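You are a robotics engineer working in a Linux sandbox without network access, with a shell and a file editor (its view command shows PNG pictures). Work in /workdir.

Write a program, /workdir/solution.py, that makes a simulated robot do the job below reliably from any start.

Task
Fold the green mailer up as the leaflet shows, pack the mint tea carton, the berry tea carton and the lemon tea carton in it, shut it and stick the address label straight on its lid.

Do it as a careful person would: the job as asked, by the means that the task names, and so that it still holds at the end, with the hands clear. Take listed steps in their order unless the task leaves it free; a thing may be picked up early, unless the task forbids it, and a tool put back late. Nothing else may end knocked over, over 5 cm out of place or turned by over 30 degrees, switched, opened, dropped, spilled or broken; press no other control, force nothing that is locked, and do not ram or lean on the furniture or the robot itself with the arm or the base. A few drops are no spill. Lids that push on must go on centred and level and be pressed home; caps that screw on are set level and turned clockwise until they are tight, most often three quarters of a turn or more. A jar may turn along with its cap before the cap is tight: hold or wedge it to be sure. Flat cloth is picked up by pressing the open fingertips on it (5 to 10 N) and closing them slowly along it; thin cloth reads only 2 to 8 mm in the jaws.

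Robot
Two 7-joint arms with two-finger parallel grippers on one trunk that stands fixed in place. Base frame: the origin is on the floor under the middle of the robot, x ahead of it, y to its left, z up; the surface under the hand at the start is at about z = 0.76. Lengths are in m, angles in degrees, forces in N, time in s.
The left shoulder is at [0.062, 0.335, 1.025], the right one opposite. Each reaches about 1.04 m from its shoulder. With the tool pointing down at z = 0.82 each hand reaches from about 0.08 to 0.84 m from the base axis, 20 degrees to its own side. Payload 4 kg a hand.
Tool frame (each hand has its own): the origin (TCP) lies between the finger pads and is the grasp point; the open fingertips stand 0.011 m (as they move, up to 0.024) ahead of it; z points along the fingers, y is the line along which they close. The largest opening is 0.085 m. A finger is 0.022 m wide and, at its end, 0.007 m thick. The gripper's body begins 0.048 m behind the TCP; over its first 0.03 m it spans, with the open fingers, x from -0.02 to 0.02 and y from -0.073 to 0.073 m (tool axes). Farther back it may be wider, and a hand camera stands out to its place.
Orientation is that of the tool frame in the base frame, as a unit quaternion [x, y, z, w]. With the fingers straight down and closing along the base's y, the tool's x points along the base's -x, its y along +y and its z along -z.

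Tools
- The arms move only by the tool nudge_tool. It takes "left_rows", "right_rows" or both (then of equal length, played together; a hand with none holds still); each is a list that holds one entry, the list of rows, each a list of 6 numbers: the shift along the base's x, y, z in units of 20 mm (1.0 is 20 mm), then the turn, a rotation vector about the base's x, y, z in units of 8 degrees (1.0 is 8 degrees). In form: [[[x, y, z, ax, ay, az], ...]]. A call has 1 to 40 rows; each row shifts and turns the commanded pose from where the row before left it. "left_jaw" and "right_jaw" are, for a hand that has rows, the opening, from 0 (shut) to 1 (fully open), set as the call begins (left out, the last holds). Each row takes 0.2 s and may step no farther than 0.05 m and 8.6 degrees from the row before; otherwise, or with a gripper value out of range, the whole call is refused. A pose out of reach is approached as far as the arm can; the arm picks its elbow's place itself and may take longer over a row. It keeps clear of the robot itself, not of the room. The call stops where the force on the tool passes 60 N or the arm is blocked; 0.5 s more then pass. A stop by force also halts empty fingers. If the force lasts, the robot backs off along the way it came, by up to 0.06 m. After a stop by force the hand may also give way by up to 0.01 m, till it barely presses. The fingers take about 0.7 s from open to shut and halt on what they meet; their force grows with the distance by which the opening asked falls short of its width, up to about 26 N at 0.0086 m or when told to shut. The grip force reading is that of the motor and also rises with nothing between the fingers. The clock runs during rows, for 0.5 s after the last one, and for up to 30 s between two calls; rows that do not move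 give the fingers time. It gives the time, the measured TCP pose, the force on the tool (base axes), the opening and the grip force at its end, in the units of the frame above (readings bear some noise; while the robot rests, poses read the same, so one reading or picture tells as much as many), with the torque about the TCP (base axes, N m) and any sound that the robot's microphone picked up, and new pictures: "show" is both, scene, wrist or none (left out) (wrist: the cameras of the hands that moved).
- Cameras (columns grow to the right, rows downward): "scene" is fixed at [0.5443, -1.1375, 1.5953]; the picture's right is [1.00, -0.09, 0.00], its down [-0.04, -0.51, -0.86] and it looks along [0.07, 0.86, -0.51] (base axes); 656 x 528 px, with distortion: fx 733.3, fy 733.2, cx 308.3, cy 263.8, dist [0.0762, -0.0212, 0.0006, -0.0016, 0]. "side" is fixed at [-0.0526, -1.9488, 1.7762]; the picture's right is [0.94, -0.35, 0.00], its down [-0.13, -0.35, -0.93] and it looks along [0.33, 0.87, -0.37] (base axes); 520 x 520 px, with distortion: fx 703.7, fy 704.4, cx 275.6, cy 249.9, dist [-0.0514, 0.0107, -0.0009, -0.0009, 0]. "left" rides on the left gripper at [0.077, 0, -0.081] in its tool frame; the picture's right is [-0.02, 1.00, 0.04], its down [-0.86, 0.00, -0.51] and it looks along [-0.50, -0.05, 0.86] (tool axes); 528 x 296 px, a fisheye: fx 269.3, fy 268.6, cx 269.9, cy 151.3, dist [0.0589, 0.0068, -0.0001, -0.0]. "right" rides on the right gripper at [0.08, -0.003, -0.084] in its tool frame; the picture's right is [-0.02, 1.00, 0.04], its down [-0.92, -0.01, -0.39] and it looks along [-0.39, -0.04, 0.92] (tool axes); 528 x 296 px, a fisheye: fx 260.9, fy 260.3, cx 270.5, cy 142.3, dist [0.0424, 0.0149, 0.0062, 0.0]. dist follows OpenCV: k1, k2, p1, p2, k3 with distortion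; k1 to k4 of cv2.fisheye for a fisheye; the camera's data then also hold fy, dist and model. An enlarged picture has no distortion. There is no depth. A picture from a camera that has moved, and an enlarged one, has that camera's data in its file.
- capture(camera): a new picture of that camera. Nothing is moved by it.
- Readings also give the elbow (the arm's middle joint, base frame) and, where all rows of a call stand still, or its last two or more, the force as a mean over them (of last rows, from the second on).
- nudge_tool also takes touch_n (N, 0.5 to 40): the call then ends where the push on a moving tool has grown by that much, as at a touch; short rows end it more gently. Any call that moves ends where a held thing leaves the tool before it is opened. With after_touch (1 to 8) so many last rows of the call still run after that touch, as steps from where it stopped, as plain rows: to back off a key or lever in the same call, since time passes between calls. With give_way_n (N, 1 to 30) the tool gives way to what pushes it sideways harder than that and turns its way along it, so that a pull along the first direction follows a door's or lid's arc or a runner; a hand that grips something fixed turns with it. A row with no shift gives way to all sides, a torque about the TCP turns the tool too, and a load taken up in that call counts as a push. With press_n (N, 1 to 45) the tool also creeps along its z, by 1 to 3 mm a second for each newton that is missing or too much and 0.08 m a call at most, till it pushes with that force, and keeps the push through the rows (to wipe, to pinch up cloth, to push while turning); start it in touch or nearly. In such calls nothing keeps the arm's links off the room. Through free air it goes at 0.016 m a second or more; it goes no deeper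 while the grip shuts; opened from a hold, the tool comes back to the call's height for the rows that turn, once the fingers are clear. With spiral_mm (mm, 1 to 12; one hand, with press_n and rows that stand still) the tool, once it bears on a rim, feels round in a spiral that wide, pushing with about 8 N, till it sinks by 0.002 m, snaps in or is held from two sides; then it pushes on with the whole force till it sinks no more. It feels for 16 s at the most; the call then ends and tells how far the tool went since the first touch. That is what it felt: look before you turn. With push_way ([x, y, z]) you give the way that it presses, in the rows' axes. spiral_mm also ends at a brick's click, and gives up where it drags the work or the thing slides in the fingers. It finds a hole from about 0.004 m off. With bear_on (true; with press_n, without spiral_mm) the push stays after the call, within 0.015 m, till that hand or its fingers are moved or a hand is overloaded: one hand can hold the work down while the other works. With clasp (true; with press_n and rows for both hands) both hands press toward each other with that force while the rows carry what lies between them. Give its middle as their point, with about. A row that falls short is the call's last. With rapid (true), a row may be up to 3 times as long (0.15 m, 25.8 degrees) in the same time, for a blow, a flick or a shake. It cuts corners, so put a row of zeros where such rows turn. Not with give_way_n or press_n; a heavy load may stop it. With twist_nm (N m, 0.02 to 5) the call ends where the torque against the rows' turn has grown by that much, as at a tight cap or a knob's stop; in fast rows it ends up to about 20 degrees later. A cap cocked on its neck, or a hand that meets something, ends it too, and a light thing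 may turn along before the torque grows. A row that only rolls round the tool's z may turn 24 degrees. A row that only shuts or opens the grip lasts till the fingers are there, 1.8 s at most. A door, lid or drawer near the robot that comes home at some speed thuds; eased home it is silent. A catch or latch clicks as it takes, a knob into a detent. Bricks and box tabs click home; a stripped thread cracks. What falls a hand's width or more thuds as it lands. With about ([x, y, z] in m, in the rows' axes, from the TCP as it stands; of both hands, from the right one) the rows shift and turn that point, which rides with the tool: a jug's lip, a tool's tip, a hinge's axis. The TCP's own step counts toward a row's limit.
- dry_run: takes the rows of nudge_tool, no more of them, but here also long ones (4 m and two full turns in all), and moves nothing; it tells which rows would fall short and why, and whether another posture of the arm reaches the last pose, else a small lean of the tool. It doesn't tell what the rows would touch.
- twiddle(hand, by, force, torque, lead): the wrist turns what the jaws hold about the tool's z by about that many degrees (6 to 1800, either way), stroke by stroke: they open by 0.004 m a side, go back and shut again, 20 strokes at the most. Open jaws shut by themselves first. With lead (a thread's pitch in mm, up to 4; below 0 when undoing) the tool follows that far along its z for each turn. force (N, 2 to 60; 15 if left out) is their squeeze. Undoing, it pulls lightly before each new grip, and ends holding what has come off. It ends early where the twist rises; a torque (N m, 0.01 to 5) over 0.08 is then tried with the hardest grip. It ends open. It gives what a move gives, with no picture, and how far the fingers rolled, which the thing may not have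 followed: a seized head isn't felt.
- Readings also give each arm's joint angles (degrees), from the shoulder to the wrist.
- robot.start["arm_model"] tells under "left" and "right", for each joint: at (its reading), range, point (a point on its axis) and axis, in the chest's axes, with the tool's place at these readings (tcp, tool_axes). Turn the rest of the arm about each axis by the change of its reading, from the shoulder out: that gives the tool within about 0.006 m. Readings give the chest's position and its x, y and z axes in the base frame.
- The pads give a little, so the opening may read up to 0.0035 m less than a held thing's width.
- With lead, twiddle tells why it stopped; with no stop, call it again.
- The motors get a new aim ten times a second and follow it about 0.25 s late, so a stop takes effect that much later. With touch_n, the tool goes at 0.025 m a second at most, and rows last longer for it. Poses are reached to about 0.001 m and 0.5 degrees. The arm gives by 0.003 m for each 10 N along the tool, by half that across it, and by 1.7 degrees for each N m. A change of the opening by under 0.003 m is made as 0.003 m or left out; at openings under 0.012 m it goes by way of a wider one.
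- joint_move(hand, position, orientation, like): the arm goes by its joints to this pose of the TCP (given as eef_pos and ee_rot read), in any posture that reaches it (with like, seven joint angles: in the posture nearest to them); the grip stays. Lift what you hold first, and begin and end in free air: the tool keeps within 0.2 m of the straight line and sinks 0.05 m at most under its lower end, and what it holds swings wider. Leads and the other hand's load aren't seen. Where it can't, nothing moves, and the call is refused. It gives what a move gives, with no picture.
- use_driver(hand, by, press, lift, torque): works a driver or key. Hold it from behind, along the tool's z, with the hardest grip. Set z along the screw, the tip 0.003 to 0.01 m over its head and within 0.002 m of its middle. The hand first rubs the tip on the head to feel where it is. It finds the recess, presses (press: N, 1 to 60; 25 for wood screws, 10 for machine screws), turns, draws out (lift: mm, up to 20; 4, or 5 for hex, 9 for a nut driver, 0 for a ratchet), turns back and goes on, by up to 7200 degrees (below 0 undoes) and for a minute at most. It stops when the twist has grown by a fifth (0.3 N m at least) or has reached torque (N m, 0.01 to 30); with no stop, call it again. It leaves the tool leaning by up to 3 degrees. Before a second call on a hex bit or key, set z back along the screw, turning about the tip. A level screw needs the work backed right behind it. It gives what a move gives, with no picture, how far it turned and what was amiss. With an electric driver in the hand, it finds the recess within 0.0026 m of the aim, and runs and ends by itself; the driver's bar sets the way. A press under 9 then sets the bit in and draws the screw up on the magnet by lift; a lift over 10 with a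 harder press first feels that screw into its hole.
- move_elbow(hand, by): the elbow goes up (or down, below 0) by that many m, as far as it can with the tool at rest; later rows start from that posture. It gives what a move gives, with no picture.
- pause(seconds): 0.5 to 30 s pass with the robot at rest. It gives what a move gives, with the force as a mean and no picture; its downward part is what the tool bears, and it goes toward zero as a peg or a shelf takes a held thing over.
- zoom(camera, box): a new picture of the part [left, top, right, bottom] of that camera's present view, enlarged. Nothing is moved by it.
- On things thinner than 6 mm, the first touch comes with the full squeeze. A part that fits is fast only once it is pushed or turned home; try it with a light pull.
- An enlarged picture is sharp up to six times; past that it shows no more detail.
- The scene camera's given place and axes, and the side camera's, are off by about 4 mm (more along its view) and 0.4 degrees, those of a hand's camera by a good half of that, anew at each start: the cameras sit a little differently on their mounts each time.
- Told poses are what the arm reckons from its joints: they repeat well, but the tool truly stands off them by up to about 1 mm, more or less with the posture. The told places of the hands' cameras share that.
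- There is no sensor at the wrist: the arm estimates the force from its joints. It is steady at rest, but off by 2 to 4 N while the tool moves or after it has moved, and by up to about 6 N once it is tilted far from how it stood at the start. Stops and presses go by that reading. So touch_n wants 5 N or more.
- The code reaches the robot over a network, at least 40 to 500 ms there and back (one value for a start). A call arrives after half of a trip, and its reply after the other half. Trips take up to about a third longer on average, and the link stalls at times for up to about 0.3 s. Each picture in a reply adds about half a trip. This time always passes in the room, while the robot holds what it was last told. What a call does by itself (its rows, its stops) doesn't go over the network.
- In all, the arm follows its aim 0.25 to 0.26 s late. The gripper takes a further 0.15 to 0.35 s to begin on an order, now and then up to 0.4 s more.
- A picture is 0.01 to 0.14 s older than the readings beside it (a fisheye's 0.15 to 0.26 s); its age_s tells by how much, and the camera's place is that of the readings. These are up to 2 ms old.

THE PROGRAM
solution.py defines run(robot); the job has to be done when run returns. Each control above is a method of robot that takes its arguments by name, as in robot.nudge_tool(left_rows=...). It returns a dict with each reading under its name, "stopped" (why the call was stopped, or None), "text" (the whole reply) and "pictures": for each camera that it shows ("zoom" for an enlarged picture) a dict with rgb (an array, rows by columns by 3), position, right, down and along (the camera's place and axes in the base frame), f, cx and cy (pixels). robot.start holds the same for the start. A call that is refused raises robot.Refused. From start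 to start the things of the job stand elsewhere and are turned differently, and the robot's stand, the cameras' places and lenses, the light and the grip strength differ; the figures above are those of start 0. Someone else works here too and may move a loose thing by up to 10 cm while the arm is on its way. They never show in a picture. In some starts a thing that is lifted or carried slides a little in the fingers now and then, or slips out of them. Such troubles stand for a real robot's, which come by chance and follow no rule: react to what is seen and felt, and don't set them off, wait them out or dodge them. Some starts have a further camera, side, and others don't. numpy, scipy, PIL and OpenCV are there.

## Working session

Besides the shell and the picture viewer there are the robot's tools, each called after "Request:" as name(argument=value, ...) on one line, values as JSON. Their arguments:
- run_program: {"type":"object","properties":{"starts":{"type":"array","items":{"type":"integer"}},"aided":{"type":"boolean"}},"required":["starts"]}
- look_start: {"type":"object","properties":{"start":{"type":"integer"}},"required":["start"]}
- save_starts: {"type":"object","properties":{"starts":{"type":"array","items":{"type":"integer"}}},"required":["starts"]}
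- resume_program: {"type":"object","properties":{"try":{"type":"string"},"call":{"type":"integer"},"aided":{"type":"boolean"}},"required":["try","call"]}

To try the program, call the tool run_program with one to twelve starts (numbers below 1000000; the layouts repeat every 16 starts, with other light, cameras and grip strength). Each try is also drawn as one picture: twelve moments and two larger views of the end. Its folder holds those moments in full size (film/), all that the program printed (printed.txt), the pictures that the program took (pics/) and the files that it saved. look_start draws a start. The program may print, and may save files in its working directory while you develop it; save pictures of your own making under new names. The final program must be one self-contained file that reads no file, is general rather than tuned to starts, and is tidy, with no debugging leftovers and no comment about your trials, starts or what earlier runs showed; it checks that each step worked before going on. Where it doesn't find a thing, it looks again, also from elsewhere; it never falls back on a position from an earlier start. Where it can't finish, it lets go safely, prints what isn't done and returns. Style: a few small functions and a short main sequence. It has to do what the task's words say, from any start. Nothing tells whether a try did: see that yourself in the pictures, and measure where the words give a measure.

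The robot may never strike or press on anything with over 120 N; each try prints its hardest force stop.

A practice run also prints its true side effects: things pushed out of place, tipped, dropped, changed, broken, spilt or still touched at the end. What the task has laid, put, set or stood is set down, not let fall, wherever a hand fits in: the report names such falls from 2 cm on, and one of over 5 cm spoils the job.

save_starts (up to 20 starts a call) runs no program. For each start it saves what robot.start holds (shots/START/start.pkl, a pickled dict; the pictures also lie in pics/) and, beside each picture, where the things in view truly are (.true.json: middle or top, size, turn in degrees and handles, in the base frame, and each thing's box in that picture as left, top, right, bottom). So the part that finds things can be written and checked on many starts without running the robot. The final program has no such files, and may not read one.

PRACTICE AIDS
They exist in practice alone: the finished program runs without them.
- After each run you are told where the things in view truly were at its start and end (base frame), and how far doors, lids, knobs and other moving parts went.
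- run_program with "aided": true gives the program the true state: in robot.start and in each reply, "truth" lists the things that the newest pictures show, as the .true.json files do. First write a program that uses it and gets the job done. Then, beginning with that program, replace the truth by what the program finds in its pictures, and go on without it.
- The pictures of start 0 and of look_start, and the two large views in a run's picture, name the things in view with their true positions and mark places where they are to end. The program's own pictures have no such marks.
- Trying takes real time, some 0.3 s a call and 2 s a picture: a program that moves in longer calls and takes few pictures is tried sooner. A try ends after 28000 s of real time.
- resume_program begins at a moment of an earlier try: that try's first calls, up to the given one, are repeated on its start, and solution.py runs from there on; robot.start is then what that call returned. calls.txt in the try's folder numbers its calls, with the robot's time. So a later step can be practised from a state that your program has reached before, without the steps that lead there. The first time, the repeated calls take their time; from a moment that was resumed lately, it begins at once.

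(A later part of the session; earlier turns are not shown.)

Request:
run_program(starts=[20,16,25,17], aided=true)

```text
start 20: the program ran to its end; ended at 672 s after 301 calls; force stops 0; side effects: none; picture: runs/052_start20/film.png
truly, at the start (base frame, m): green mailer middle [0.508, -0.015, 0.769], turned -87.0 degrees; mint tea carton middle [0.686, 0.309, 0.784], turned -83.0 degrees; green mailer inside top [0.512, -0.014, 0.77], turned -87.0 degrees; berry tea carton middle [0.533, 0.317, 0.784], turned 121.0 degrees; lemon tea carton middle [0.619, 0.327, 0.784], turned 86.0 degrees; address label middle [0.482, -0.356, 0.843], turned -75.0 degrees; green mailer right front ear middle [0.427, -0.127, 0.769], turned to -0.0 degrees (shut 90.0, open 0.0); green mailer front wall middle [0.421, -0.019, 0.769], turned to 0.0 degrees (shut 90.0, open 0.0); green mailer right outer wall middle [0.514, -0.137, 0.769], turned to -0.0 degrees (shut 90.0, open 0.0); green mailer right wall top middle [0.516, -0.174, 0.769], turned to 0.0 degrees (shut 90.0, open 0.0); green mailer right inner wall middle [0.517, -0.211, 0.769], turned to 0.0 degrees (shut 90.0, open 0.0); green mailer right back ear middle [0.6, -0.119, 0.769], turned to 0.0 degrees (shut 90.0, open 0.0); green mailer back wall middle [0.596, -0.011, 0.769], turned to -0.0 degrees (shut 90.0, open 0.0); green mailer left inner wall middle [0.499, 0.182, 0.769], turned to 0.0 degrees (shut 90.0, open 0.0); green mailer left front ear middle [0.417, 0.09, 0.769], turned to -0.0 degrees (shut 90.0, open 0.0); tea carton board middle [0.606, 0.322, 0.771], turned 88.0 degrees
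truly, at the end (base frame, m): green mailer middle [0.405, -0.155, 0.769], turned -75.0 degrees; mint tea carton middle [0.521, -0.025, 0.776], turned -179.0 degrees; green mailer inside top [0.409, -0.154, 0.77], turned -75.0 degrees; berry tea carton middle [0.52, -0.025, 0.794], turned 0.0 degrees; lemon tea carton middle [0.52, -0.025, 0.812], turned 0.0 degrees; address label middle [0.482, -0.356, 0.843], turned -75.0 degrees; green mailer tuck flap middle [0.505, -0.129, 0.962], turned to 0.5 degrees (shut 90.0, open 0.0); green mailer right lid wing middle [0.501, -0.235, 0.885], turned to 1.1 degrees (shut 90.0, open 0.0); green mailer lid middle [0.475, -0.136, 0.885], turned to -22.5 degrees (shut 90.0, open 0.0); green mailer right wall top middle [0.427, -0.237, 0.837], turned to 83.7 degrees (shut 90.0, open 0.0); green mailer left lid wing middle [0.449, -0.038, 0.885], turned to -1.5 degrees (shut 90.0, open 0.0); green mailer right back ear middle [0.456, -0.23, 0.801], turned to 89.5 degrees (shut 90.0, open 0.0); green mailer back wall middle [0.457, -0.141, 0.803], turned to 90.8 degrees (shut 90.0, open 0.0); label feeder middle [0.528, -0.343, 0.805], turned -75.0 degrees; green mailer right inner wall middle [0.426, -0.234, 0.804], turned to 95.6 degrees (shut 90.0, open 0.0); green mailer right outer wall middle [0.428, -0.241, 0.803], turned to 89.6 degrees (shut 90.0, open 0.0)
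truly, parts that move: green mailer right front ear turns from 90 (shut) to 0 (open) degrees: -0 at the start, -16.5 to 151.1 on the way, 89.5 at the end; green mailer front wall turns from 90 (shut) to 0 (open) degrees: 0 at the start, 0 to 142.5 on the way, 87.8 at the end; green mailer right outer wall turns from 90 (shut) to 0 (open) degrees: -0 at the start, -0 to 90.3 on the way, 89.6 at the end; green mailer right wall top turns from 90 (shut) to 0 (open) degrees: 0 at the start, 0 to 95 on the way, 83.7 at the end; green mailer right inner wall turns from 90 (shut) to 0 (open) degrees: 0 at the start, 0 to 109.8 on the way, 95.6 at the end; green mailer right back ear turns from 90 (shut) to 0 (open) degrees: 0 at the start, -1 to 152.5 on the way, 89.5 at the end; green mailer back wall turns from 90 (shut) to 0 (open) degrees: -0 at the start, -0 to 137.8 on the way, 90.8 at the end; green mailer left inner wall turns from 90 (shut) to 0 (open) degrees: 0 at the start, 0 to 107.2 on the way, 95.5 at the end

start 16: the program ran to its end; ended at 640 s after 273 calls; force stops 0; side effects: none; picture: runs/052_start16/film.png
truly, at the start (base frame, m): green mailer middle [0.567, 0.086, 0.761], turned -100.0 degrees; mint tea carton middle [0.446, 0.412, 0.776], turned 104.0 degrees; green mailer inside top [0.571, 0.085, 0.763], turned -100.0 degrees; berry tea carton middle [0.515, 0.448, 0.776], turned 115.0 degrees; lemon tea carton middle [0.583, 0.468, 0.776], turned -70.0 degrees; address label middle [0.535, -0.247, 0.835], turned -115.0 degrees; tea carton board middle [0.519, 0.431, 0.764], turned -68.0 degrees; green mailer left inner wall middle [0.601, 0.279, 0.761], turned to 0.0 degrees (shut 90.0, open 0.0); green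 mailer left wall top middle [0.595, 0.243, 0.761], turned to 0.0 degrees (shut 90.0, open 0.0); green mailer left front ear middle [0.501, 0.208, 0.761], turned to -0.0 degrees (shut 90.0, open 0.0); green mailer right front ear middle [0.463, -0.007, 0.761], turned to -0.0 degrees (shut 90.0, open 0.0); green mailer right wall top middle [0.539, -0.072, 0.761], turned to 0.0 degrees (shut 90.0, open 0.0); green mailer right inner wall middle [0.533, -0.108, 0.761], turned to 0.0 degrees (shut 90.0, open 0.0); green mailer left outer wall middle [0.588, 0.206, 0.761], turned to -0.0 degrees (shut 90.0, open 0.0); green mailer right outer wall middle [0.546, -0.035, 0.761], turned to -0.0 degrees (shut 90.0, open 0.0); green mailer front wall middle [0.481, 0.101, 0.761], turned to 0.0 degrees (shut 90.0, open 0.0)
truly, at the end (base frame, m): green mailer middle [0.519, 0.053, 0.761], turned -90.0 degrees; mint tea carton middle [0.525, 0.054, 0.771], turned 0.0 degrees; green mailer inside top [0.523, 0.053, 0.763], turned -90.0 degrees; berry tea carton middle [0.515, 0.448, 0.776], turned 115.0 degrees; lemon tea carton middle [0.583, 0.468, 0.776], turned -70.0 degrees; address label middle [0.535, -0.247, 0.835], turned -115.0 degrees; green mailer tuck flap middle [0.636, 0.053, 0.95], turned to -0.0 degrees (shut 90.0, open 0.0); green mailer lid middle [0.598, 0.053, 0.876], turned to -26.4 degrees (shut 90.0, open 0.0); green mailer left lid wing middle [0.598, 0.155, 0.876], turned to -0.2 degrees (shut 90.0, open 0.0); green mailer right lid wing middle [0.598, -0.049, 0.876], turned to 1.1 degrees (shut 90.0, open 0.0); green mailer left wall top middle [0.519, 0.138, 0.83], turned to 83.9 degrees (shut 90.0, open 0.0); green mailer right wall top middle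 [0.519, -0.032, 0.83], turned to 83.9 degrees (shut 90.0, open 0.0); green mailer back wall middle [0.573, 0.053, 0.796], turned to 89.1 degrees (shut 90.0, open 0.0); green mailer left inner wall middle [0.519, 0.135, 0.797], turned to 95.4 degrees (shut 90.0, open 0.0); green mailer left back ear middle [0.549, 0.138, 0.794], turned to 89.5 degrees (shut 90.0, open 0.0); green mailer left outer wall middle [0.519, 0.142, 0.796], turned to 89.6 degrees (shut 90.0, open 0.0)
truly, parts that move: green mailer left inner wall turns from 90 (shut) to 0 (open) degrees: 0 at the start, 0 to 100.6 on the way, 95.4 at the end; green mailer left wall top turns from 90 (shut) to 0 (open) degrees: 0 at the start, 0 to 98.1 on the way, 83.9 at the end; green mailer left front ear turns from 90 (shut) to 0 (open) degrees: -0 at the start, -13.9 to 150.4 on the way, 89.5 at the end; green mailer right front ear turns from 90 (shut) to 0 (open) degrees: -0 at the start, -13.9 to 150.8 on the way, 89.5 at the end; green mailer right wall top turns from 90 (shut) to 0 (open) degrees: 0 at the start, 0 to 94.1 on the way, 83.9 at the end; green mailer right inner wall turns from 90 (shut) to 0 (open) degrees: 0 at the start, 0 to 102.8 on the way, 95.4 at the end; green mailer left outer wall turns from 90 (shut) to 0 (open) degrees: -0 at the start, -0 to 89.8 on the way, 89.6 at the end; green mailer right outer wall turns from 90 (shut) to 0 (open) degrees: -0 at the start, -0 to 90.4 on the way, 89.6 at the end

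start 25: the program ran to its end; ended at 897 s after 361 calls; force stops 0; side effects: tea lemon is still touched; parcel hangs over the edge; picture: runs/052_start25/film.png
truly, at the start (base frame, m): green mailer middle [0.594, 0.012, 0.754], turned 30.0 degrees; mint tea carton middle [0.478, 0.366, 0.768], turned 85.0 degrees; green mailer inside top [0.592, 0.015, 0.755], turned 30.0 degrees; berry tea carton middle [0.545, 0.351, 0.768], turned 82.0 degrees; lemon tea carton middle [0.643, 0.338, 0.768], turned -81.0 degrees; address label middle [0.528, -0.276, 0.828], turned -93.0 degrees; tea carton board middle [0.561, 0.352, 0.756], turned -99.0 degrees; green mailer left wall top middle [0.456, -0.069, 0.754], turned to 0.0 degrees (shut 90.0, open 0.0); green mailer left outer wall middle [0.488, -0.05, 0.754], turned to -0.0 degrees (shut 90.0, open 0.0); green mailer left inner wall middle [0.424, -0.087, 0.754], turned to 0.0 degrees (shut 90.0, open 0.0); green mailer tuck flap middle [0.464, 0.234, 0.754], turned to 0.0 degrees (shut 90.0, open 0.0); green mailer left back ear middle [0.456, 0.032, 0.754], turned to 0.0 degrees (shut 90.0, open 0.0); green mailer left front ear middle [0.544, -0.118, 0.754], turned to -0.0 degrees (shut 90.0, open 0.0); green mailer right lid wing middle [0.594, 0.214, 0.754], turned to 0.0 degrees (shut 90.0, open 0.0); green mailer lid middle [0.506, 0.163, 0.754], turned to -0.0 degrees (shut 90.0, open 0.0); green mailer left lid wing middle [0.418, 0.111, 0.754], turned to 0.0 degrees (shut 90.0, open 0.0)
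truly, at the end (base frame, m): green mailer middle [0.395, -0.159, 0.754], turned -67.0 degrees; mint tea carton middle [0.404, -0.156, 0.763], turned 23.0 degrees; green mailer inside top [0.398, -0.157, 0.755], turned -67.0 degrees; berry tea carton middle [0.403, -0.156, 0.779], turned 23.0 degrees; lemon tea carton middle [0.526, 0.032, 0.785], turned 0.0 degrees; address label middle [0.528, -0.276, 0.828], turned -93.0 degrees; green mailer tuck flap middle [0.491, -0.118, 0.947], turned to 0.3 degrees (shut 90.0, open 0.0); green mailer lid middle [0.462, -0.13, 0.871], turned to -22.8 degrees (shut 90.0, open 0.0); green mailer left lid wing middle [0.422, -0.036, 0.87], turned to 0.5 degrees (shut 90.0, open 0.0); green mailer right lid wing middle [0.502, -0.225, 0.87], turned to 0.9 degrees (shut 90.0, open 0.0); green mailer left back ear middle [0.389, -0.069, 0.786], turned to 89.5 degrees (shut 90.0, open 0.0); green mailer back wall middle [0.444, -0.138, 0.788], turned to 90.4 degrees (shut 90.0, open 0.0); green mailer left outer wall middle [0.36, -0.078, 0.788], turned to 89.6 degrees (shut 90.0, open 0.0); green mailer left inner wall middle [0.363, -0.084, 0.789], turned to 96.1 degrees (shut 90.0, open 0.0); green mailer left wall top middle [0.361, -0.081, 0.822], turned to 83.3 degrees (shut 90.0, open 0.0); green mailer right wall top middle [0.428, -0.237, 0.822], turned to 84.1 degrees (shut 90.0, open 0.0)
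truly, parts that move: green mailer left wall top turns from 90 (shut) to 0 (open) degrees: 0 at the start, 0 to 98.1 on the way, 83.3 at the end; green mailer left outer wall turns from 90 (shut) to 0 (open) degrees: -0 at the start, -0 to 90 on the way, 89.6 at the end; green mailer left inner wall turns from 90 (shut) to 0 (open) degrees: 0 at the start, 0 to 106.1 on the way, 96.1 at the end; green mailer tuck flap turns from 90 (shut) to 0 (open) degrees: 0 at the start, 0 to 0.4 on the way, 0.3 at the end; green mailer left back ear turns from 90 (shut) to 0 (open) degrees: 0 at the start, -6.7 to 152.6 on the way, 89.5 at the end; green mailer left front ear turns from 90 (shut) to 0 (open) degrees: -0 at the start, -16.7 to 151.2 on the way, 89.5 at the end; green mailer right lid wing turns from 90 (shut) to 0 (open) degrees: 0 at the start, 0 to 1.2 on the way, 0.9 at the end; green mailer lid turns from 90 (shut) to 0 (open) degrees: -0 at the start, -48.5 to 0.7 on the way, -22.8 at the end

start 17: the program ran to its end; ended at 531 s after 202 calls; force stops 0; side effects: none; picture: runs/052_start17/film.png
truly, at the start (base frame, m): green mailer middle [0.479, -0.114, 0.761], turned -84.0 degrees; mint tea carton middle [0.442, 0.25, 0.775], turned 92.0 degrees; green mailer inside top [0.483, -0.113, 0.763], turned -84.0 degrees; berry tea carton middle [0.613, 0.233, 0.775], turned -106.0 degrees; lemon tea carton middle [0.518, 0.243, 0.775], turned 93.0 degrees; address label middle [0.4, -0.415, 0.835], turned -115.0 degrees; green mailer right outer wall middle [0.49, -0.236, 0.761], turned to -0.0 degrees (shut 90.0, open 0.0); green mailer right wall top middle [0.494, -0.273, 0.761], turned to 0.0 degrees (shut 90.0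, open 0.0); green mailer right back ear middle [0.575, -0.214, 0.761], turned to 0.0 degrees (shut 90.0, open 0.0); green mailer right inner wall middle [0.498, -0.309, 0.761], turned to 0.0 degrees (shut 90.0, open 0.0); green mailer right front ear middle [0.403, -0.23, 0.761], turned to -0.0 degrees (shut 90.0, open 0.0); green mailer back wall middle [0.566, -0.105, 0.761], turned to -0.0 degrees (shut 90.0, open 0.0); green mailer front wall middle [0.391, -0.122, 0.761], turned to 0.0 degrees (shut 90.0, open 0.0); green mailer right lid wing middle [0.662, -0.199, 0.761], turned to 0.0 degrees (shut 90.0, open 0.0); green mailer lid middle [0.652, -0.097, 0.761], turned to -0.0 degrees (shut 90.0, open 0.0); label feeder middle [0.444, -0.435, 0.797], turned -115.0 degrees
truly, at the end (base frame, m): green mailer middle [0.521, -0.091, 0.761], turned -90.0 degrees; mint tea carton middle [0.442, 0.25, 0.775], turned 92.0 degrees; green mailer inside top [0.525, -0.091, 0.763], turned -90.0 degrees; berry tea carton middle [0.613, 0.233, 0.775], turned -106.0 degrees; lemon tea carton middle [0.518, 0.243, 0.775], turned 93.0 degrees; address label middle [0.4, -0.415, 0.835], turned -115.0 degrees; green mailer right inner wall middle [0.521, -0.257, 0.836], turned to 1.2 degrees (shut 90.0, open 0.0); green mailer left inner wall middle [0.521, 0.076, 0.835], turned to 1.1 degrees (shut 90.0, open 0.0); green mailer right wall top middle [0.521, -0.232, 0.81], turned to 1.2 degrees (shut 90.0, open 0.0); green mailer left wall top middle [0.521, 0.05, 0.809], turned to 1.1 degrees (shut 90.0, open 0.0); green mailer right lid wing middle [0.642, -0.193, 0.858], turned to 1.1 degrees (shut 90.0, open 0.0); green mailer left lid wing middle [0.642, 0.011, 0.858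], turned to -0.2 degrees (shut 90.0, open 0.0); green mailer right front ear middle [0.487, -0.177, 0.796], turned to 88.5 degrees (shut 90.0, open 0.0); green mailer left front ear middle [0.487, -0.006, 0.796], turned to 89.0 degrees (shut 90.0, open 0.0); green mailer right outer wall middle [0.521, -0.204, 0.785], turned to 43.1 degrees (shut 90.0, open 0.0); green mailer left outer wall middle [0.521, 0.022, 0.784], turned to 42.3 degrees (shut 90.0, open 0.0)
truly, parts that move: green mailer right outer wall turns from 90 (shut) to 0 (open) degrees: -0 at the start, -0 to 81.8 on the way, 43.1 at the end; green mailer right wall top turns from 90 (shut) to 0 (open) degrees: 0 at the start, 0 to 7.6 on the way, 1.2 at the end; green mailer right back ear turns from 90 (shut) to 0 (open) degrees: 0 at the start, -1 to 153.2 on the way, 89.8 at the end; green mailer right inner wall turns from 90 (shut) to 0 (open) degrees: 0 at the start, 0 to 6.8 on the way, 1.2 at the end; green mailer right front ear turns from 90 (shut) to 0 (open) degrees: -0 at the start, -13.7 to 150.4 on the way, 88.5 at the end; green mailer back wall turns from 90 (shut) to 0 (open) degrees: -0 at the start, -0.4 to 137.5 on the way, 65.4 at the end; green mailer front wall turns from 90 (shut) to 0 (open) degrees: 0 at the start, 0 to 141.6 on the way, 84.2 at the end; green mailer right lid wing turns from 90 (shut) to 0 (open) degrees: 0 at the start, 0 to 1.3 on the way, 1.1 at the end
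```

```bash
cd /workdir; for s in 20 16 25; do echo == $s; awk '/see mint/{f=1} f' runs/052_start$s/log.txt | cut -c1-170 | head -60; done; echo; echo == 17; tail -12 runs/052_start17/log.txt | cut -c1-220
```

```text
== 20
#223 [24] see mint te q=0.80 [-334.8  169.8   24.6    7.5] err [-1.9  0.6 -1.4  0.5] tilt 0 size 75x45 [69.1 36.9]
#226 [25] see mint te q=0.94 [-333.7  169.8   23.7    7.4] err [-0.8  0.5 -2.3  0.4] tilt 0 size 75x45 [66.4 36.3]
#228 down 15.0 l F(2,-0,2) e(0,0,0) w53.0 box(0,-0,2,0,t0) lid=-27 
#230 grasped 45.1 19.5 l F(2,0,0) e(1,-1,0) w43.9 box(0,-0,2,0,t0) lid=-27 
#233 [26] see mailer q=0.62 [517.2 -25.5 767.  -89.7] err [ 1.5  1.2 -0.   0.3] tilt 0 lid=-29 | lid=-27
#234 above l F(0,-1,1) e(1,-1,0) w43.9 box(119,-93,2,7,t0) B=91 lid=-17 
#235 low l F(0,-1,0) e(-1,0,-0) w43.9 box(130,-106,2,12,t0) B=91 lid=-27 
#236 set [-0.2  4.  31.2] l F(0,0,0) e(0,0,0) w43.9 box(131,-107,2,12,t0) B=91 Lw=-4 lid=-29 
#241 [27] see mint te q=0.80 [ -0.7   3.3  19.  -89.5] err [ 0.5 -0.3  1.  -0.2] tilt 0 size 75x45 [65.3 35.8]
#244 [28] see berry t q=0.80 [-340.9   20.1   24.9   30.6] err [-2.6 -1.4 -1.1 -0.1] tilt 0 size 75x45 [70.9 37.9]
#247 [29] see berry t q=1.00 [-343.3   17.7   23.9   30.4] err [ 0.7 -0.5 -2.1 -0.3] tilt 0 size 75x45 [66.3 36.3]
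#249 down 15.1 l F(0,-3,0) e(0,0,0) w53.0 box(130,-111,2,14,t0) B=91 lid=-22 
#251 grasped 45.1 16.1 l F(0,-2,-2) e(0,0,0) w43.5 box(130,-111,2,14,t0) B=91 lid=-22 
#254 [30] see mailer q=0.00 [517.2 -25.5 767.  -89.7] err [-100.   138.5   -0.   -13.7] tilt 0 lid=-29 | B=91 lid=-22
#254 [31] see mailer q=0.03 [ 388.6 -159.1  767.  -124.3] err [ -1.5 -18.6  -0.  -48.3] tilt 0 lid=-28 | B=91 lid=-22
#255 above l F(-0,-1,-0) e(-1,-0,-0) w43.5 box(130,-111,2,14,t0) B=91 lid=-22 
#256 low l F(1,-1,1) e(-0,0,-1) w43.5 box(130,-111,2,14,t0) B=91 lid=-23 
#257 set [ 0.4  4.1 40.6] l F(1,-0,2) e(0,0,0) w43.5 box(130,-110,2,14,t0) B=91 lid=-25 
#262 [32] see berry t q=0.58 [-0.1  0.6 36.5 89.3] err [-2.3 -0.4  0.5 -0.4] tilt 0 size 75x45 [69.9 36.2]
#265 [33] see lemon t q=0.98 [-352.3  104.6   24.4   -4.4] err [ 0.4 -1.  -1.6 -0.2] tilt 0 size 75x45 [66.5 37.8]
#268 [34] see lemon t q=1.00 [-353.3  104.2   23.5   -4.4] err [ 1.3 -0.5 -2.5 -0.1] tilt 0 size 75x45 [66.3 36.4]
#270 down 14.4 l F(1,-1,-0) e(0,0,0) w53.0 box(129,-113,2,15,t0) B=91 lid=-22 
#272 grasped 45.1 19.4 l F(1,-1,-1) e(-0,0,-0) w43.9 box(129,-113,2,15,t0) B=91 lid=-22 
#275 [35] see mailer q=0.00 [517.2 -25.5 767.  -89.7] err [-96.1 141.9  -0.  -14.7] tilt 0 lid=-29 | B=91 lid=-22
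#275 [36] see mailer q=0.03 [ 384.7 -157.3  767.  -119.6] err [ -3.1 -20.2  -0.  -44.6] tilt 0 lid=-28 | B=91 lid=-22
#276 above l F(1,-2,0) e(-0,-1,-0) w43.9 box(129,-113,2,15,t0) B=91 lid=-22 
#277 low l F(2,-2,-1) e(-0,0,-0) w43.9 box(129,-113,2,15,t0) B=91 lid=-22 
#278 set [-0.5  4.2 57.7] l F(2,-1,1) e(0,0,0) w43.9 box(129,-113,2,15,t0) B=91 lid=-22 
#283 [37] see lemon t q=0.98 [ -0.2   3.3  52.8 -89.9] err [ 0.5 -0.3 -1.2  0.4] tilt 0 size 75x45 [65.6 36. ]
#288 [38] see mailer q=0.01 [516.9 -12.6 767.  -89.3] err [-108.6  144.9   -0.   -14.3] tilt 0 lid=-29 | B=91 lid=-22
#288 [39] see mailer q=0.50 [ 404.3 -154.8  767.   -75.5] err [-0.4 -0.6 -0.  -0.5] tilt 0 lid=-21 | B=91 lid=-22
#292 [40] see mailer q=0.02 [529.6 -23.2 767.  -85.9] err [-95.  154.5  -0.  -10.9] tilt 0 lid=-29 | B=91 lid=-22
#292 [41] see mailer q=0.41 [ 404.6 -155.2  767.   -75.4] err [ 0.1 -0.4 -0.  -0.4] tilt 0 lid=-21 | B=91 lid=-22
#296 [42] see mailer q=0.01 [518.6 -26.  767.  -89.2] err [-95.2 143.1  -0.  -14.2] tilt 0 lid=-27 | B=91 lid=-22
#296 [43] see mailer q=0.04 [ 389.9 -153.9  767.  -114.2] err [ -4.9 -14.3  -0.  -39.2] tilt 0 lid=-27 | B=91 lid=-22
<run_path>.Unfinished: the mailer was not seen in the shape that it should have by now ['run1205', 'main1245', 'pack_cartons1057', 'find_mailer606']
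      all: B=91 lid=-22
RESULT mint  [ -96.  146.   18. -104.] t0 berry [-96. 145.  36.  75.] t0 lemon [-96. 145.  54.  75.] t0 addre [214.  22.  76.   0.] t0 B=91 F=88 lid=-22
== 16
#220 [20] see mint te q=1.00 [-357.4  -72.2   25.2   14.4] err [-1.9  0.1  0.9  0.5] tilt 0 size 82x49 [72.4 40. ]
#223 [21] see mint te q=1.00 [-358.9  -72.8   25.3   14.3] err [-0.3  0.3  1.   0.4] tilt 0 size 82x49 [72.3 39.6]
#225 down 18.0 l F(3,-2,-0) e(0,0,0) w57.2 box(-0,0,1,-0,t0) F=89 lid=-26 
#227 grasped 49.2 14.3 l F(1,-1,-1) e(0,-0,0) w48.8 box(-0,0,1,-0,t0) F=89 lid=-26 
#230 [22] see mailer q=0.79 [518.8  53.  759.7 -89.8] err [-0.  -0.2 -0.3  0.2] tilt 0 lid=-28 | F=89 lid=-26
#231 above l F(-1,1,-0) e(-1,-0,-0) w48.8 box(0,0,1,-0,t0) B=89 F=89 lid=-26 
#232 low l F(-0,-2,-0) e(0,1,0) w48.8 box(0,0,1,-0,t0) B=89 F=89 
#233 set [ 0.   4.6 26. ] l F(0,-2,2) e(0,0,0) w48.8 box(0,0,1,-0,t0) B=89 F=89 
#238 [23] see mint te q=0.15 [ 0.3  4.  20.  84. ] err [-2.2 -1.3 -0.3 -5.8] tilt 0 size 82x49 [71. 40.]
   RETRY pack_carton the mint tea carton does not lie in its place
#241 [24] see mint te q=0.00 [-233.1  262.    25.    39.8] err [255.  233.    4.7 -50. ] tilt 0 size 82x49 [71. 40.]
#244 [25] see mint te q=0.00 [-112.6  105.6   25.   -50.2] err [ 99.  112.    4.7  40. ] tilt 0 size 82x49 [71. 40.]
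#247 [26] see mint te q=0.00 [-579.2  230.2   25.   -50.2] err [222.  579.    4.7  40. ] tilt 0 size 82x49 [71. 40.]
#250 [27] see mint te q=0.00 [-469.2  -52.2   25.   -40.2] err [-60.  468.    4.7  50. ] tilt 0 size 82x49 [71. 40.]
#253 [28] see mint te q=0.36 [ -51.5 -105.4   24.9  -86. ] err [-111.7   50.1    4.6    4.2] tilt 0 size 82x49 [70.8 40. ]
   RETRY pack_carton the mint tea carton was not found
#256 [29] see mint te q=0.00 [-380.4  169.5   25.   -50.2] err [162.  380.    4.7  40. ] tilt 0 size 82x49 [71. 40.]
#259 [30] see mint te q=0.00 [-109.6  111.5   25.   -50.2] err [105.  109.    4.7  40. ] tilt 0 size 82x49 [71. 40.]
#262 [31] see mint te q=0.00 [-470.6  385.9   25.   -50.2] err [378.  471.    4.7  40. ] tilt 0 size 82x49 [71. 40.]
#265 [32] see mint te q=0.00 [-411.6  100.6   25.   -50.2] err [ 93.  411.    4.7  40. ] tilt 0 size 82x49 [71. 40.]
#268 [33] see mint te q=0.22 [107.9 177.9  25.   -5. ] err [ 172.1 -108.3    4.7   85.2] tilt 0 size 82x49 [70.8 39.9]
   RETRY pack_carton the mint tea carton was not found
<run_path>.Unfinished: the mint tea carton was not found ['run1205', 'main1245', 'pack_cartons1056', 'persist613', 'pack_carton1037', 'pick_carton1023', 'find_carton1019'
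      all: B=89 lid=-26
RESULT mint  [-1.  6. 20. 90.] t0 berry [-395.   -4.   24. -155.] t0 lemon [-415.   64.   24.   20.] t0 addre [300.  16.  76. -25.] t0 B=89 F=89 lid=-26
== 25
#244 [27] see mint te q=0.98 [-333.2  -37.2   25.6   -5.1] err [-0.7 -0.9  2.3  0.2] tilt 0 size 86x52 [75.3 41.3]
#247 [28] see mint te q=1.00 [-332.9  -38.2   26.2   -5.1] err [-1.2  0.1  2.9  0.1] tilt 0 size 86x52 [74.6 40.7]
#249 down 19.9 l F(1,-0,4) e(0,0,0) w59.3 box(0,0,1,-0,t0) lid=-26 
#251 grasped 50.7 22.6 l F(1,0,2) e(-0,1,0) w49.6 box(0,0,1,-0,t0) lid=-26 
#254 [29] see mailer q=0.79 [517.2  31.3 752.7 -89.5] err [ 0.7 -0.8  0.7  0.5] tilt 0 lid=-27 | lid=-26
#255 above l F(0,-1,2) e(-0,0,0) w49.6 box(-1,1,1,-1,t0) B=89 F=89 lid=-26 
#256 low l F(2,-1,2) e(0,1,0) w49.6 box(-1,1,1,-1,t0) B=89 F=89 
#257 set [ 0.3  4.  25. ] l F(2,-1,4) e(0,0,0) w49.6 box(-1,1,1,-1,t0) B=89 F=89 
#262 [30] see mint te q=0.74 [ -0.2   4.   20.  -90.1] err [-0.8  0.5  1.7  0.4] tilt 0 size 86x52 [71.  40.3]
#265 [31] see berry t q=0.81 [-318.6   32.    25.5   -9. ] err [-0.8 -0.3  2.2 -0.5] tilt 0 size 86x52 [75.1 41.1]
#268 [32] see berry t q=1.00 [-318.2   31.7   26.2   -9. ] err [-1.2  0.   2.9 -0.4] tilt 0 size 86x52 [74.7 40.8]
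#270 down 19.8 l F(1,-1,3) e(0,0,0) w59.3 box(-1,1,1,-1,t0)  
#272 grasped 50.8 25.1 l F(1,-1,2) e(-0,-0,-0) w50.0 box(-1,1,1,-1,t0)  
#275 [33] see mailer q=0.79 [517.2  31.2 752.7 -89.5] err [ 0.8 -0.8  0.7  0.5] tilt 0 lid=-27 | 
#276 above l F(2,-1,3) e(-0,0,-0) w50.0 box(-1,1,1,-1,t0) B=89 F=89 lid=-26 
#277 low l F(2,-1,3) e(-1,-0,-0) w50.0 box(-1,1,1,-1,t0) B=89 F=89 
#278 set [-0.   4.2 40.2] l F(2,-1,3) e(0,0,0) w50.0 box(-1,1,1,-1,t0) B=89 F=89 
#283 [34] see berry t q=0.70 [ -0.3   4.   37.1 -90.2] err [-1.8  0.6  2.8 -0.7] tilt 0 size 86x52 [71.  40.9]
#286 [35] see lemon t q=0.98 [-305.7  128.3   25.7    8.2] err [-0.2 -0.3  2.4 -0.2] tilt 0 size 86x52 [75.8 41.8]
#289 [36] see lemon t q=1.00 [-304.4  128.8   26.3    8.6] err [1.3 0.  3.  0.1] tilt 0 size 86x52 [74.7 40.7]
#291 down 20.1 l F(1,1,3) e(0,0,0) w59.3 box(-1,1,1,-1,t0)  
#293 grasped 50.8 29.1 l F(2,0,4) e(0,0,1) w50.7 box(-1,1,1,-1,t0)  
#296 [37] see mailer q=0.72 [517.4  31.2 752.7 -89.5] err [ 0.8 -0.6  0.7  0.5] tilt 0 lid=-27 | 
#297 above l F(1,-0,2) e(-1,-1,-0) w50.3 box(124,-81,1,14,t0) B=91 lid=-15 
#298 low l F(0,-1,1) e(1,-0,1) w50.3 box(129,-80,1,12,t0) B=91 lid=-20 
#299 set [ 0.3  5.5 58.2] l F(2,-0,4) e(0,0,0) w50.3 box(129,-81,1,12,t0) B=91 lid=-20 
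#304 [38] see lemon t q=0.15 [-5.4 -6.3 53.7 64.4] err [ 13.9  -6.8  38.4 -26.1] tilt 0 size 86x52 [70.6 39. ]
   RETRY pack_carton the lemon tea carton does not lie in its place
#307 [39] see lemon t q=0.00 [-261.7  267.9   25.   -50.5] err [-262.6 -260.7    9.7   39. ] tilt 0 size 86x52 [71. 40.]
#310 [40] see lemon t q=0.00 [-144.5  170.9   25.   -50.5] err [-164.5 -144.4    9.7   39. ] tilt 0 size 86x52 [71. 40.]
#313 [41] see lemon t q=0.00 [-430.5  293.3   25.   -50.5] err [-289.5 -429.2    9.7   39. ] tilt 0 size 86x52 [71. 40.]
#316 [42] see lemon t q=0.00 [-453.6   53.5   25.   -50.5] err [ -49.9 -454.4    9.7   39. ] tilt 0 size 86x52 [71. 40.]
#319 [43] see lemon t q=0.85 [  3.2   5.3  25.7 -89.7] err [ 2.3  1.9 10.4 -0.2] tilt 0 size 86x52 [77.  40.3]
#322 [44] see lemon t q=0.81 [  2.1  10.8  25.8 -89.7] err [-3.2  0.9 10.5 -0.2] tilt 0 size 86x52 [72.1 39.5]
#324 down 6.1 l F(1,-3,5) e(0,0,0) w57.6 box(166,-105,73,16,t74) F=90 Lw=11 lid=-18 
#326 grasped 49.0 1.8 l F(4,-3,4) e(1,-1,2) w44.1 box(161,-105,72,16,t73) F=90 Lw=11 lid=-19 
   RETRY pack_carton the fingers missed the lemon tea carton
#331 [45] see lemon t q=0.00 [-309.7  268.3   25.   -50.5] err [-263.3 -302.7    9.7   39. ] tilt 0 size 86x52 [71. 40.]
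#334 [46] see lemon t q=0.00 [-159.  -117.    25.   -50.5] err [ 123.3 -155.4    9.7   39. ] tilt 0 size 86x52 [71. 40.]
#337 [47] see lemon t q=0.00 [-351.6   52.7   25.   -50.5] err [ -48.1 -346.4    9.7   39. ] tilt 0 size 86x52 [71. 40.]
#340 [48] see lemon t q=0.00 [-351.3 -271.4   25.   -50.5] err [ 275.9 -349.1    9.7   39. ] tilt 0 size 86x52 [71. 40.]
#343 [49] see lemon t q=0.83 [ -2.5   7.2  25.3 -89.4] err [ 0.5  2.2 10.   0. ] tilt 0 size 86x52 [73.4 40.1]
#346 [50] see lemon t q=0.79 [ -3.9  11.2  25.5 -89.7] err [-3.6  0.8 10.2 -0.2] tilt 0 size 86x52 [72.2 39.6]
#348 down 25.9 l F(1,-0,3) e(0,0,0) w57.2 box(189,-124,1,23,t0) B=90 lid=-23 
#350 grasped 49.1 34.5 l F(-0,-2,4) e(0,0,1) w49.2 box(189,-124,1,23,t0) B=90 lid=-23 
#353 [51] see mailer q=0.05 [526.2  28.  752.7 -87.3] err [-120.9  193.8    0.7  -20.3] tilt 0 lid=-27 | B=90 lid=-23
#353 [52] see mailer q=0.08 [381.1 -92.5 752.7 -64.5] err [-66.7  13.2   0.7   2.5] tilt 0 lid=-31 | B=90 lid=-23
#354 above l F(2,-1,2) e(1,0,-0) w49.2 box(189,-124,1,23,t0) B=90 lid=-23 
#355 low l F(1,-1,2) e(-0,-0,0) w49.2 box(189,-124,1,23,t0) B=90 lid=-23 
   RETRY pack_carton the lemon tea carton found no footing
<run_path>.Unfinished: the lemon tea carton found no footing ['run1205', 'main1245', 'pack_cartons1056', 'persist613', 'pack_carton1044']
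      all: B=90 lid=-23
RESULT mint  [ 1.  9. 19. 90.] t0 berry [ 0.  9. 35. 90.] t0 lemon [-125.  195.   41.   67.] t0 addre [160.  77.  76. -26.] t0 B=90 F=90 lid=-23

== 17
#189 taken r F(0,-2,-0) e(-1,-0,0) w2.8 box(1,-0,3,0,t1) B=65 F=87 Ro=43 
   ! 190 nudge_tool ['hardest press of base, trunk or arm so far: 66 N', 'stops so far: 3']
   ! 191 nudge_tool ['the left forearm leant on something, up to 61 N', 'hardest press of base, trunk or arm so far: 66 N', 'stops so far: 4', 'stopped in row 27 (left hand): the arm was blocked (forearm on something out
   TROUBLE roll_in something is in a hand's way
   ! 192 nudge_tool ['the left forearm leant on something, up to 6 N', 'hardest press of base, trunk or arm so far: 66 N', 'stops so far: 4']
   ! 193 nudge_tool ['the left forearm leant on something, up to 8 N', 'hardest press of base, trunk or arm so far: 66 N', 'stops so far: 4']
   ! 194 nudge_tool ['the left forearm leant on something, up to 8 N', 'hardest press of base, trunk or arm so far: 66 N', 'stops so far: 4']
   ! 195 pause ['hardest press of base, trunk or arm so far: 66 N', 'stops so far: 4']
#197 [20] see mailer q=0.66 [519.9 -90.9 759.5 -90.1] err [-0.1 -1.1 -0.5 -0.1] tilt 0 F=85 B=68 lid=-29 Lo=42 Ro=44 | Lo=42 Ro=43
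<run_path>.Unfinished: something is in a hand's way ['run1205', 'main1244', 'fold_tray920', 'fold631', 'fold625', 'roll_in887', 'hold_square864', 'take_lid764', 'take577', 'travel545', 'travel194', 'move_both175']
      all: Lo=42 Ro=43
RESULT mint  [-341.  -79.   24. -178.] t0 berry [-324.   92.   24.  -16.] t0 lemon [-334.   -3.   24. -177.] t0 addre [ 324. -121.   76.  -25.] t0 B=65 F=84 Lo=42 lid=-24 Ro=43
```

```bash
cd /workdir && grep -n -E "leant|stopped|TROUBLE|RETRY|home| [lr]j[0-9]=" runs/052_start17/log.txt | cut -c1-200 | head -30; grep -B3 -m1 "leant" runs/052_start17/log.txt | cut -c1-200; for s in 20 16 25; do echo == $s; grep -E "leant|stopped|TROUBLE|home|stalled| [lr]j[0-9]=" runs/052_start$s/log.txt | cut -c1-150; done
```

```text
2:   home [485.  -89.4]
18:#52 bent [ 1.5 -2.5  0.6] r F(1,-4,-1) e(0,0,0) w2.8 box(-0,0,2,0,t0) B=138 F=72 lid=-48  lj7=166 rj4=137
50:   ! 158 nudge_tool ['the left forearm leant on something, up to 58 N', 'hardest press of base, trunk or arm so far: 57 N', 'stops so far: 1', 'stopped in row 27 (left hand): the arm was blocked (f
51:   TROUBLE roll_in something is in a hand's way
52:   ! 159 nudge_tool ['the left forearm leant on something, up to 6 N', 'hardest press of base, trunk or arm so far: 57 N', 'stops so far: 1']
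53:   ! 160 nudge_tool ['the left forearm leant on something, up to 7 N', 'hardest press of base, trunk or arm so far: 57 N', 'stops so far: 1']
54:   ! 161 nudge_tool ['the left forearm leant on something, up to 7 N', 'hardest press of base, trunk or arm so far: 57 N', 'stops so far: 1']
62:   ! 169 nudge_tool ['the left forearm leant on something, up to 67 N', 'hardest press of base, trunk or arm so far: 66 N', 'stops so far: 2', 'stopped in row 27 (left hand): the arm was blocked (f
63:   TROUBLE roll_in something is in a hand's way
64:   ! 170 nudge_tool ['the left forearm leant on something, up to 10 N', 'hardest press of base, trunk or arm so far: 66 N', 'stops so far: 2']
65:   ! 171 nudge_tool ['the left forearm leant on something, up to 10 N', 'hardest press of base, trunk or arm so far: 66 N', 'stops so far: 2']
66:   ! 172 nudge_tool ['the left forearm leant on something, up to 10 N', 'hardest press of base, trunk or arm so far: 66 N', 'stops so far: 2']
74:   ! 180 nudge_tool ['the left forearm leant on something, up to 64 N', 'hardest press of base, trunk or arm so far: 66 N', 'stops so far: 3', 'stopped in row 27 (left hand): the arm was blocked (f
75:   TROUBLE roll_in something is in a hand's way
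86:   ! 191 nudge_tool ['the left forearm leant on something, up to 61 N', 'hardest press of base, trunk or arm so far: 66 N', 'stops so far: 4', 'stopped in row 27 (left hand): the arm was blocked (f
87:   TROUBLE roll_in something is in a hand's way
88:   ! 192 nudge_tool ['the left forearm leant on something, up to 6 N', 'hardest press of base, trunk or arm so far: 66 N', 'stops so far: 4']
89:   ! 193 nudge_tool ['the left forearm leant on something, up to 8 N', 'hardest press of base, trunk or arm so far: 66 N', 'stops so far: 4']
90:   ! 194 nudge_tool ['the left forearm leant on something, up to 8 N', 'hardest press of base, trunk or arm so far: 66 N', 'stops so far: 4']
#153 [15] see mailer q=0.63 [520.2 -90.4 759.5 -89.8] err [ 0.4 -0.8 -0.5  0.2] tilt 0 F=85 B=70 lid=-30 Lo=44 Ro=44 | Lo=43 Ro=44
#153 [16] see mailer q=0.60 [520.  -90.4 759.5 -89.9] err [ 0.4 -1.  -0.5  0.1] tilt 0 F=85 B=70 lid=-30 Lo=44 Ro=43 | Lo=43 Ro=44
#156 taken r F(-1,-1,-1) e(0,0,0) w2.8 box(1,0,3,-0,t1) B=67 F=87 Ro=44 
   ! 158 nudge_tool ['the left forearm leant on something, up to 58 N', 'hardest press of base, trunk or arm so far: 57 N', 'stops so far: 1', 'stopped in row 27 (left hand): the arm was blocked (fore
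== 20
   home [485.  -22.6]
== 16
   home [506.6  57.2]
#52 bent [ 4.9  2.8 10. ] r F(3,-6,4) e(-0,-4,-0) w2.7 box(-1,-6,1,1,t0) B=104 F=81 lid=-22  rj7=173
#53 bent [2.1 0.6 4.6] r F(-0,-3,2) e(0,0,0) w2.7 box(0,2,1,1,t0) B=138 F=74 lid=-49  rj7=175
#124 tipped r F(0,1,3) e(0,1,-0) w3.2 box(8,1,32,0,t20) B=69 F=88 Ro=20  rj7=165
#173 stalled r F(-3,-2,10) e(-1,1,6) w21.2 box(5,-1,1,1,t0) B=86 F=85 lid=-33 Ri=85 Ro=89 Rt=83 
#198 stalled l F(7,-3,11) e(4,1,6) w23.2 box(-4,1,1,-0,t0) Li=77 Lo=89 Lt=88 
== 25
   home [485.   35.4]
```

View /workdir/runs/052_start17/film.png

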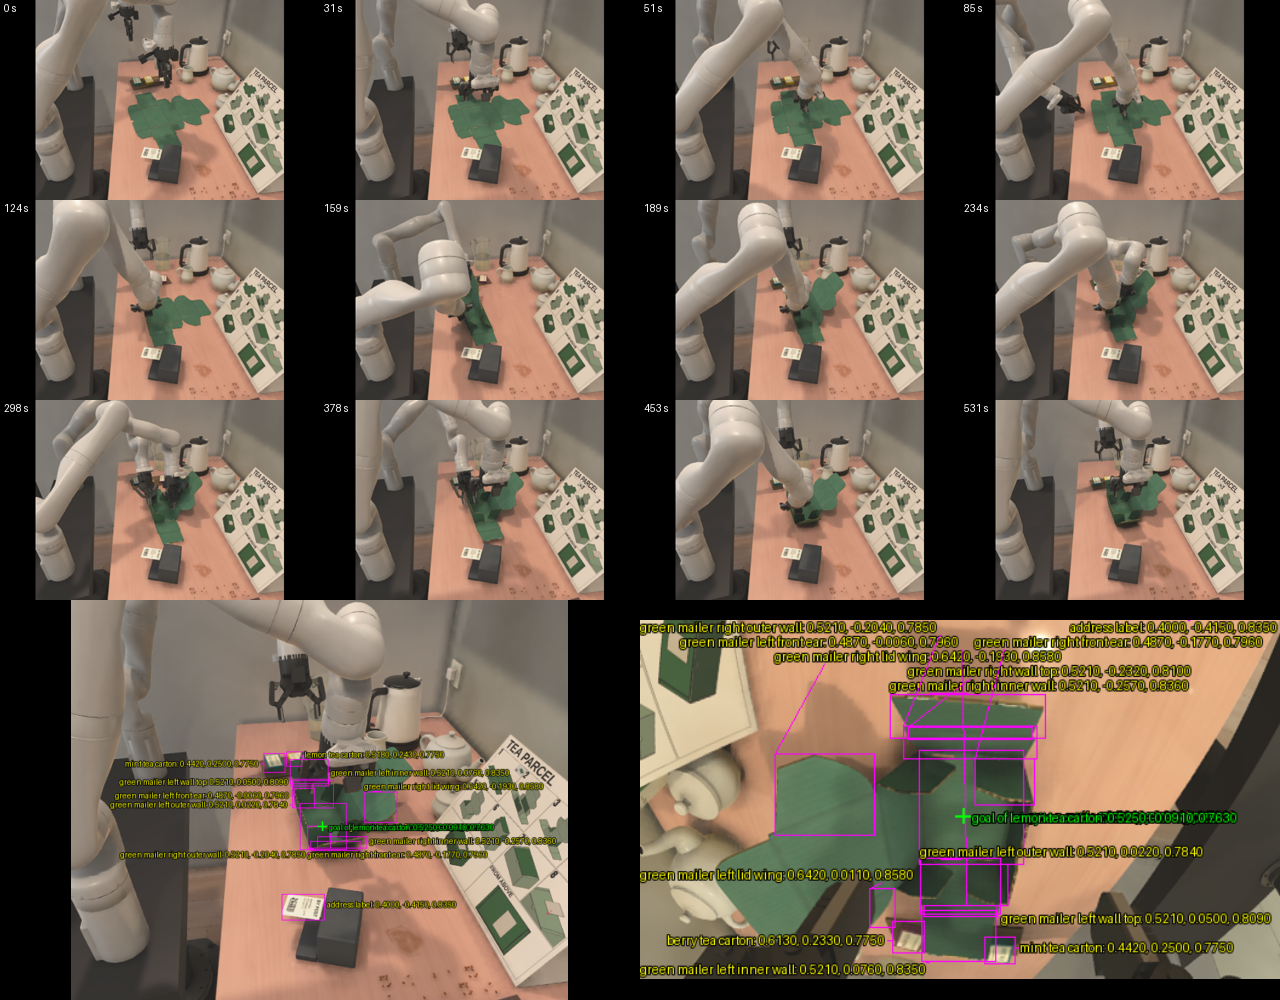

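```bash
cd /workdir
ls shots | head -30; python3 - <<'E'
import json,glob,collections
names=collections.Counter()
for f in glob.glob('/workdir/shots/*/pics/*.true.json'):
    d=json.load(open(f))
    d=d if isinstance(d,list) else d.get('things',d)
    for t in d: names[t['name']]+=1
print([n for n in names if not n.startswith('green mailer')])
E
cat dev/fake.py; sed -n 155,160p runs/052_start17/calls.txt | cut -c1-300; ls runs/052_start17 | head -20
```

```text
0
1
10
11
12
13
14
15
2
3
4
5
6
7
8
9
['mint tea carton', 'berry tea carton', 'lemon tea carton', 'address label', 'water jug', 'tea carton board', 'label feeder', 'milk jug']
import glob,sys,inspect
for f in sorted(glob.glob('/workdir/src/*.py')): exec(open(f).read())
np.set_printoptions(precision=0,suppress=True,linewidth=200)
note=log=seen=lambda *a,**k:None
REC=[]
class FakeArms(Arms):
    def __init__(s):
        s.aim={h:tool((500,-h*200,1000),-Z,h*Y) for h in NAME}; s.exits={}; s.holding={1:0,-1:0}; s.clicks=0; s.reading={n+'_joint angles':[0]*7 for n in NAME.values()}
    def pose(s,h): return s.aim[h]
    def force(s,h): return np.zeros(3)
    def opening(s,h): return 3
    def move_both(s,paths,stride=30,**k):
        names=[f.function for f in inspect.stack()[1:9]]
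        step=next((n for n in names if n not in('move','go','both','travel','take','rise','press','<lambda>','grip','pinch')),'?')
        for st in s.track(paths,30):
            for h in paths: REC.append((step+('*' if 'travel' in names else ''),h,st[h]))
        s.aim=dict(s.aim); s.aim.update({h:p[-1] for h,p in paths.items() if len(p)})
        return True
    def route(s,h,goal,height): return [shift(0,0,max(0,height-goal[2,3]))@goal,goal]
    def travel(s,goals,height,**k):
        for h,g in goals.items():
            REC.append(('up*',h,shift(0,0,max(0,height-s.aim[h][2,3]))@s.aim[h])); s.aim[h]=s.route(h,g,height)[0]
        s.move_both({h:s.route(h,g,height) for h,g in goals.items()})
    def grip(s,h,o): return 3
    def wait(s,t): pass
    def look(s,*h): return []
def pinch(*a): pass
def _loc(s,v,shapes=({},)): s.angles|=shapes[0]; return True
Mailer.locate=_loc
def feel_table(*a): pass
def lock_tabs(hand,c): travel(hand,tool((hand*83,0,77)),height=110)
def sim(x,y,fn):
    global arms,box
    REC.clear(); arms=FakeArms(); box=Mailer(); box.pose=placed(x,y,760,-90); box.home=(x,y); box.clearance=lambda p:18-abs(p[1,3]-y); fn()
    out={}
    for step,h,T in REC:
        d=np.linalg.norm(apply(T,(0,0,-309))-shoulder(h)); k=(step,NAME[h][0]); lo,hi=out.get(k,(999,0)); out[k]=(min(lo,d),max(hi,d))
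    return ' '.join(f'{k[0]}:{k[1]}={v:.0f}' for k,lh in out.items() for v in lh if v<262 and v==lh[0] or v>705 and v==lh[1])
155 426.5 s nudge_tool
156 428.1 s nudge_tool
157 428.9 s nudge_tool
158 435.8 s nudge_tool
159 437.2 s nudge_tool
160 438.2 s nudge_tool
calls.txt
film
film.png
log.txt
pics
printed.txt
s198_fail.png
seen.pkl
solution.py
states.pkl
```

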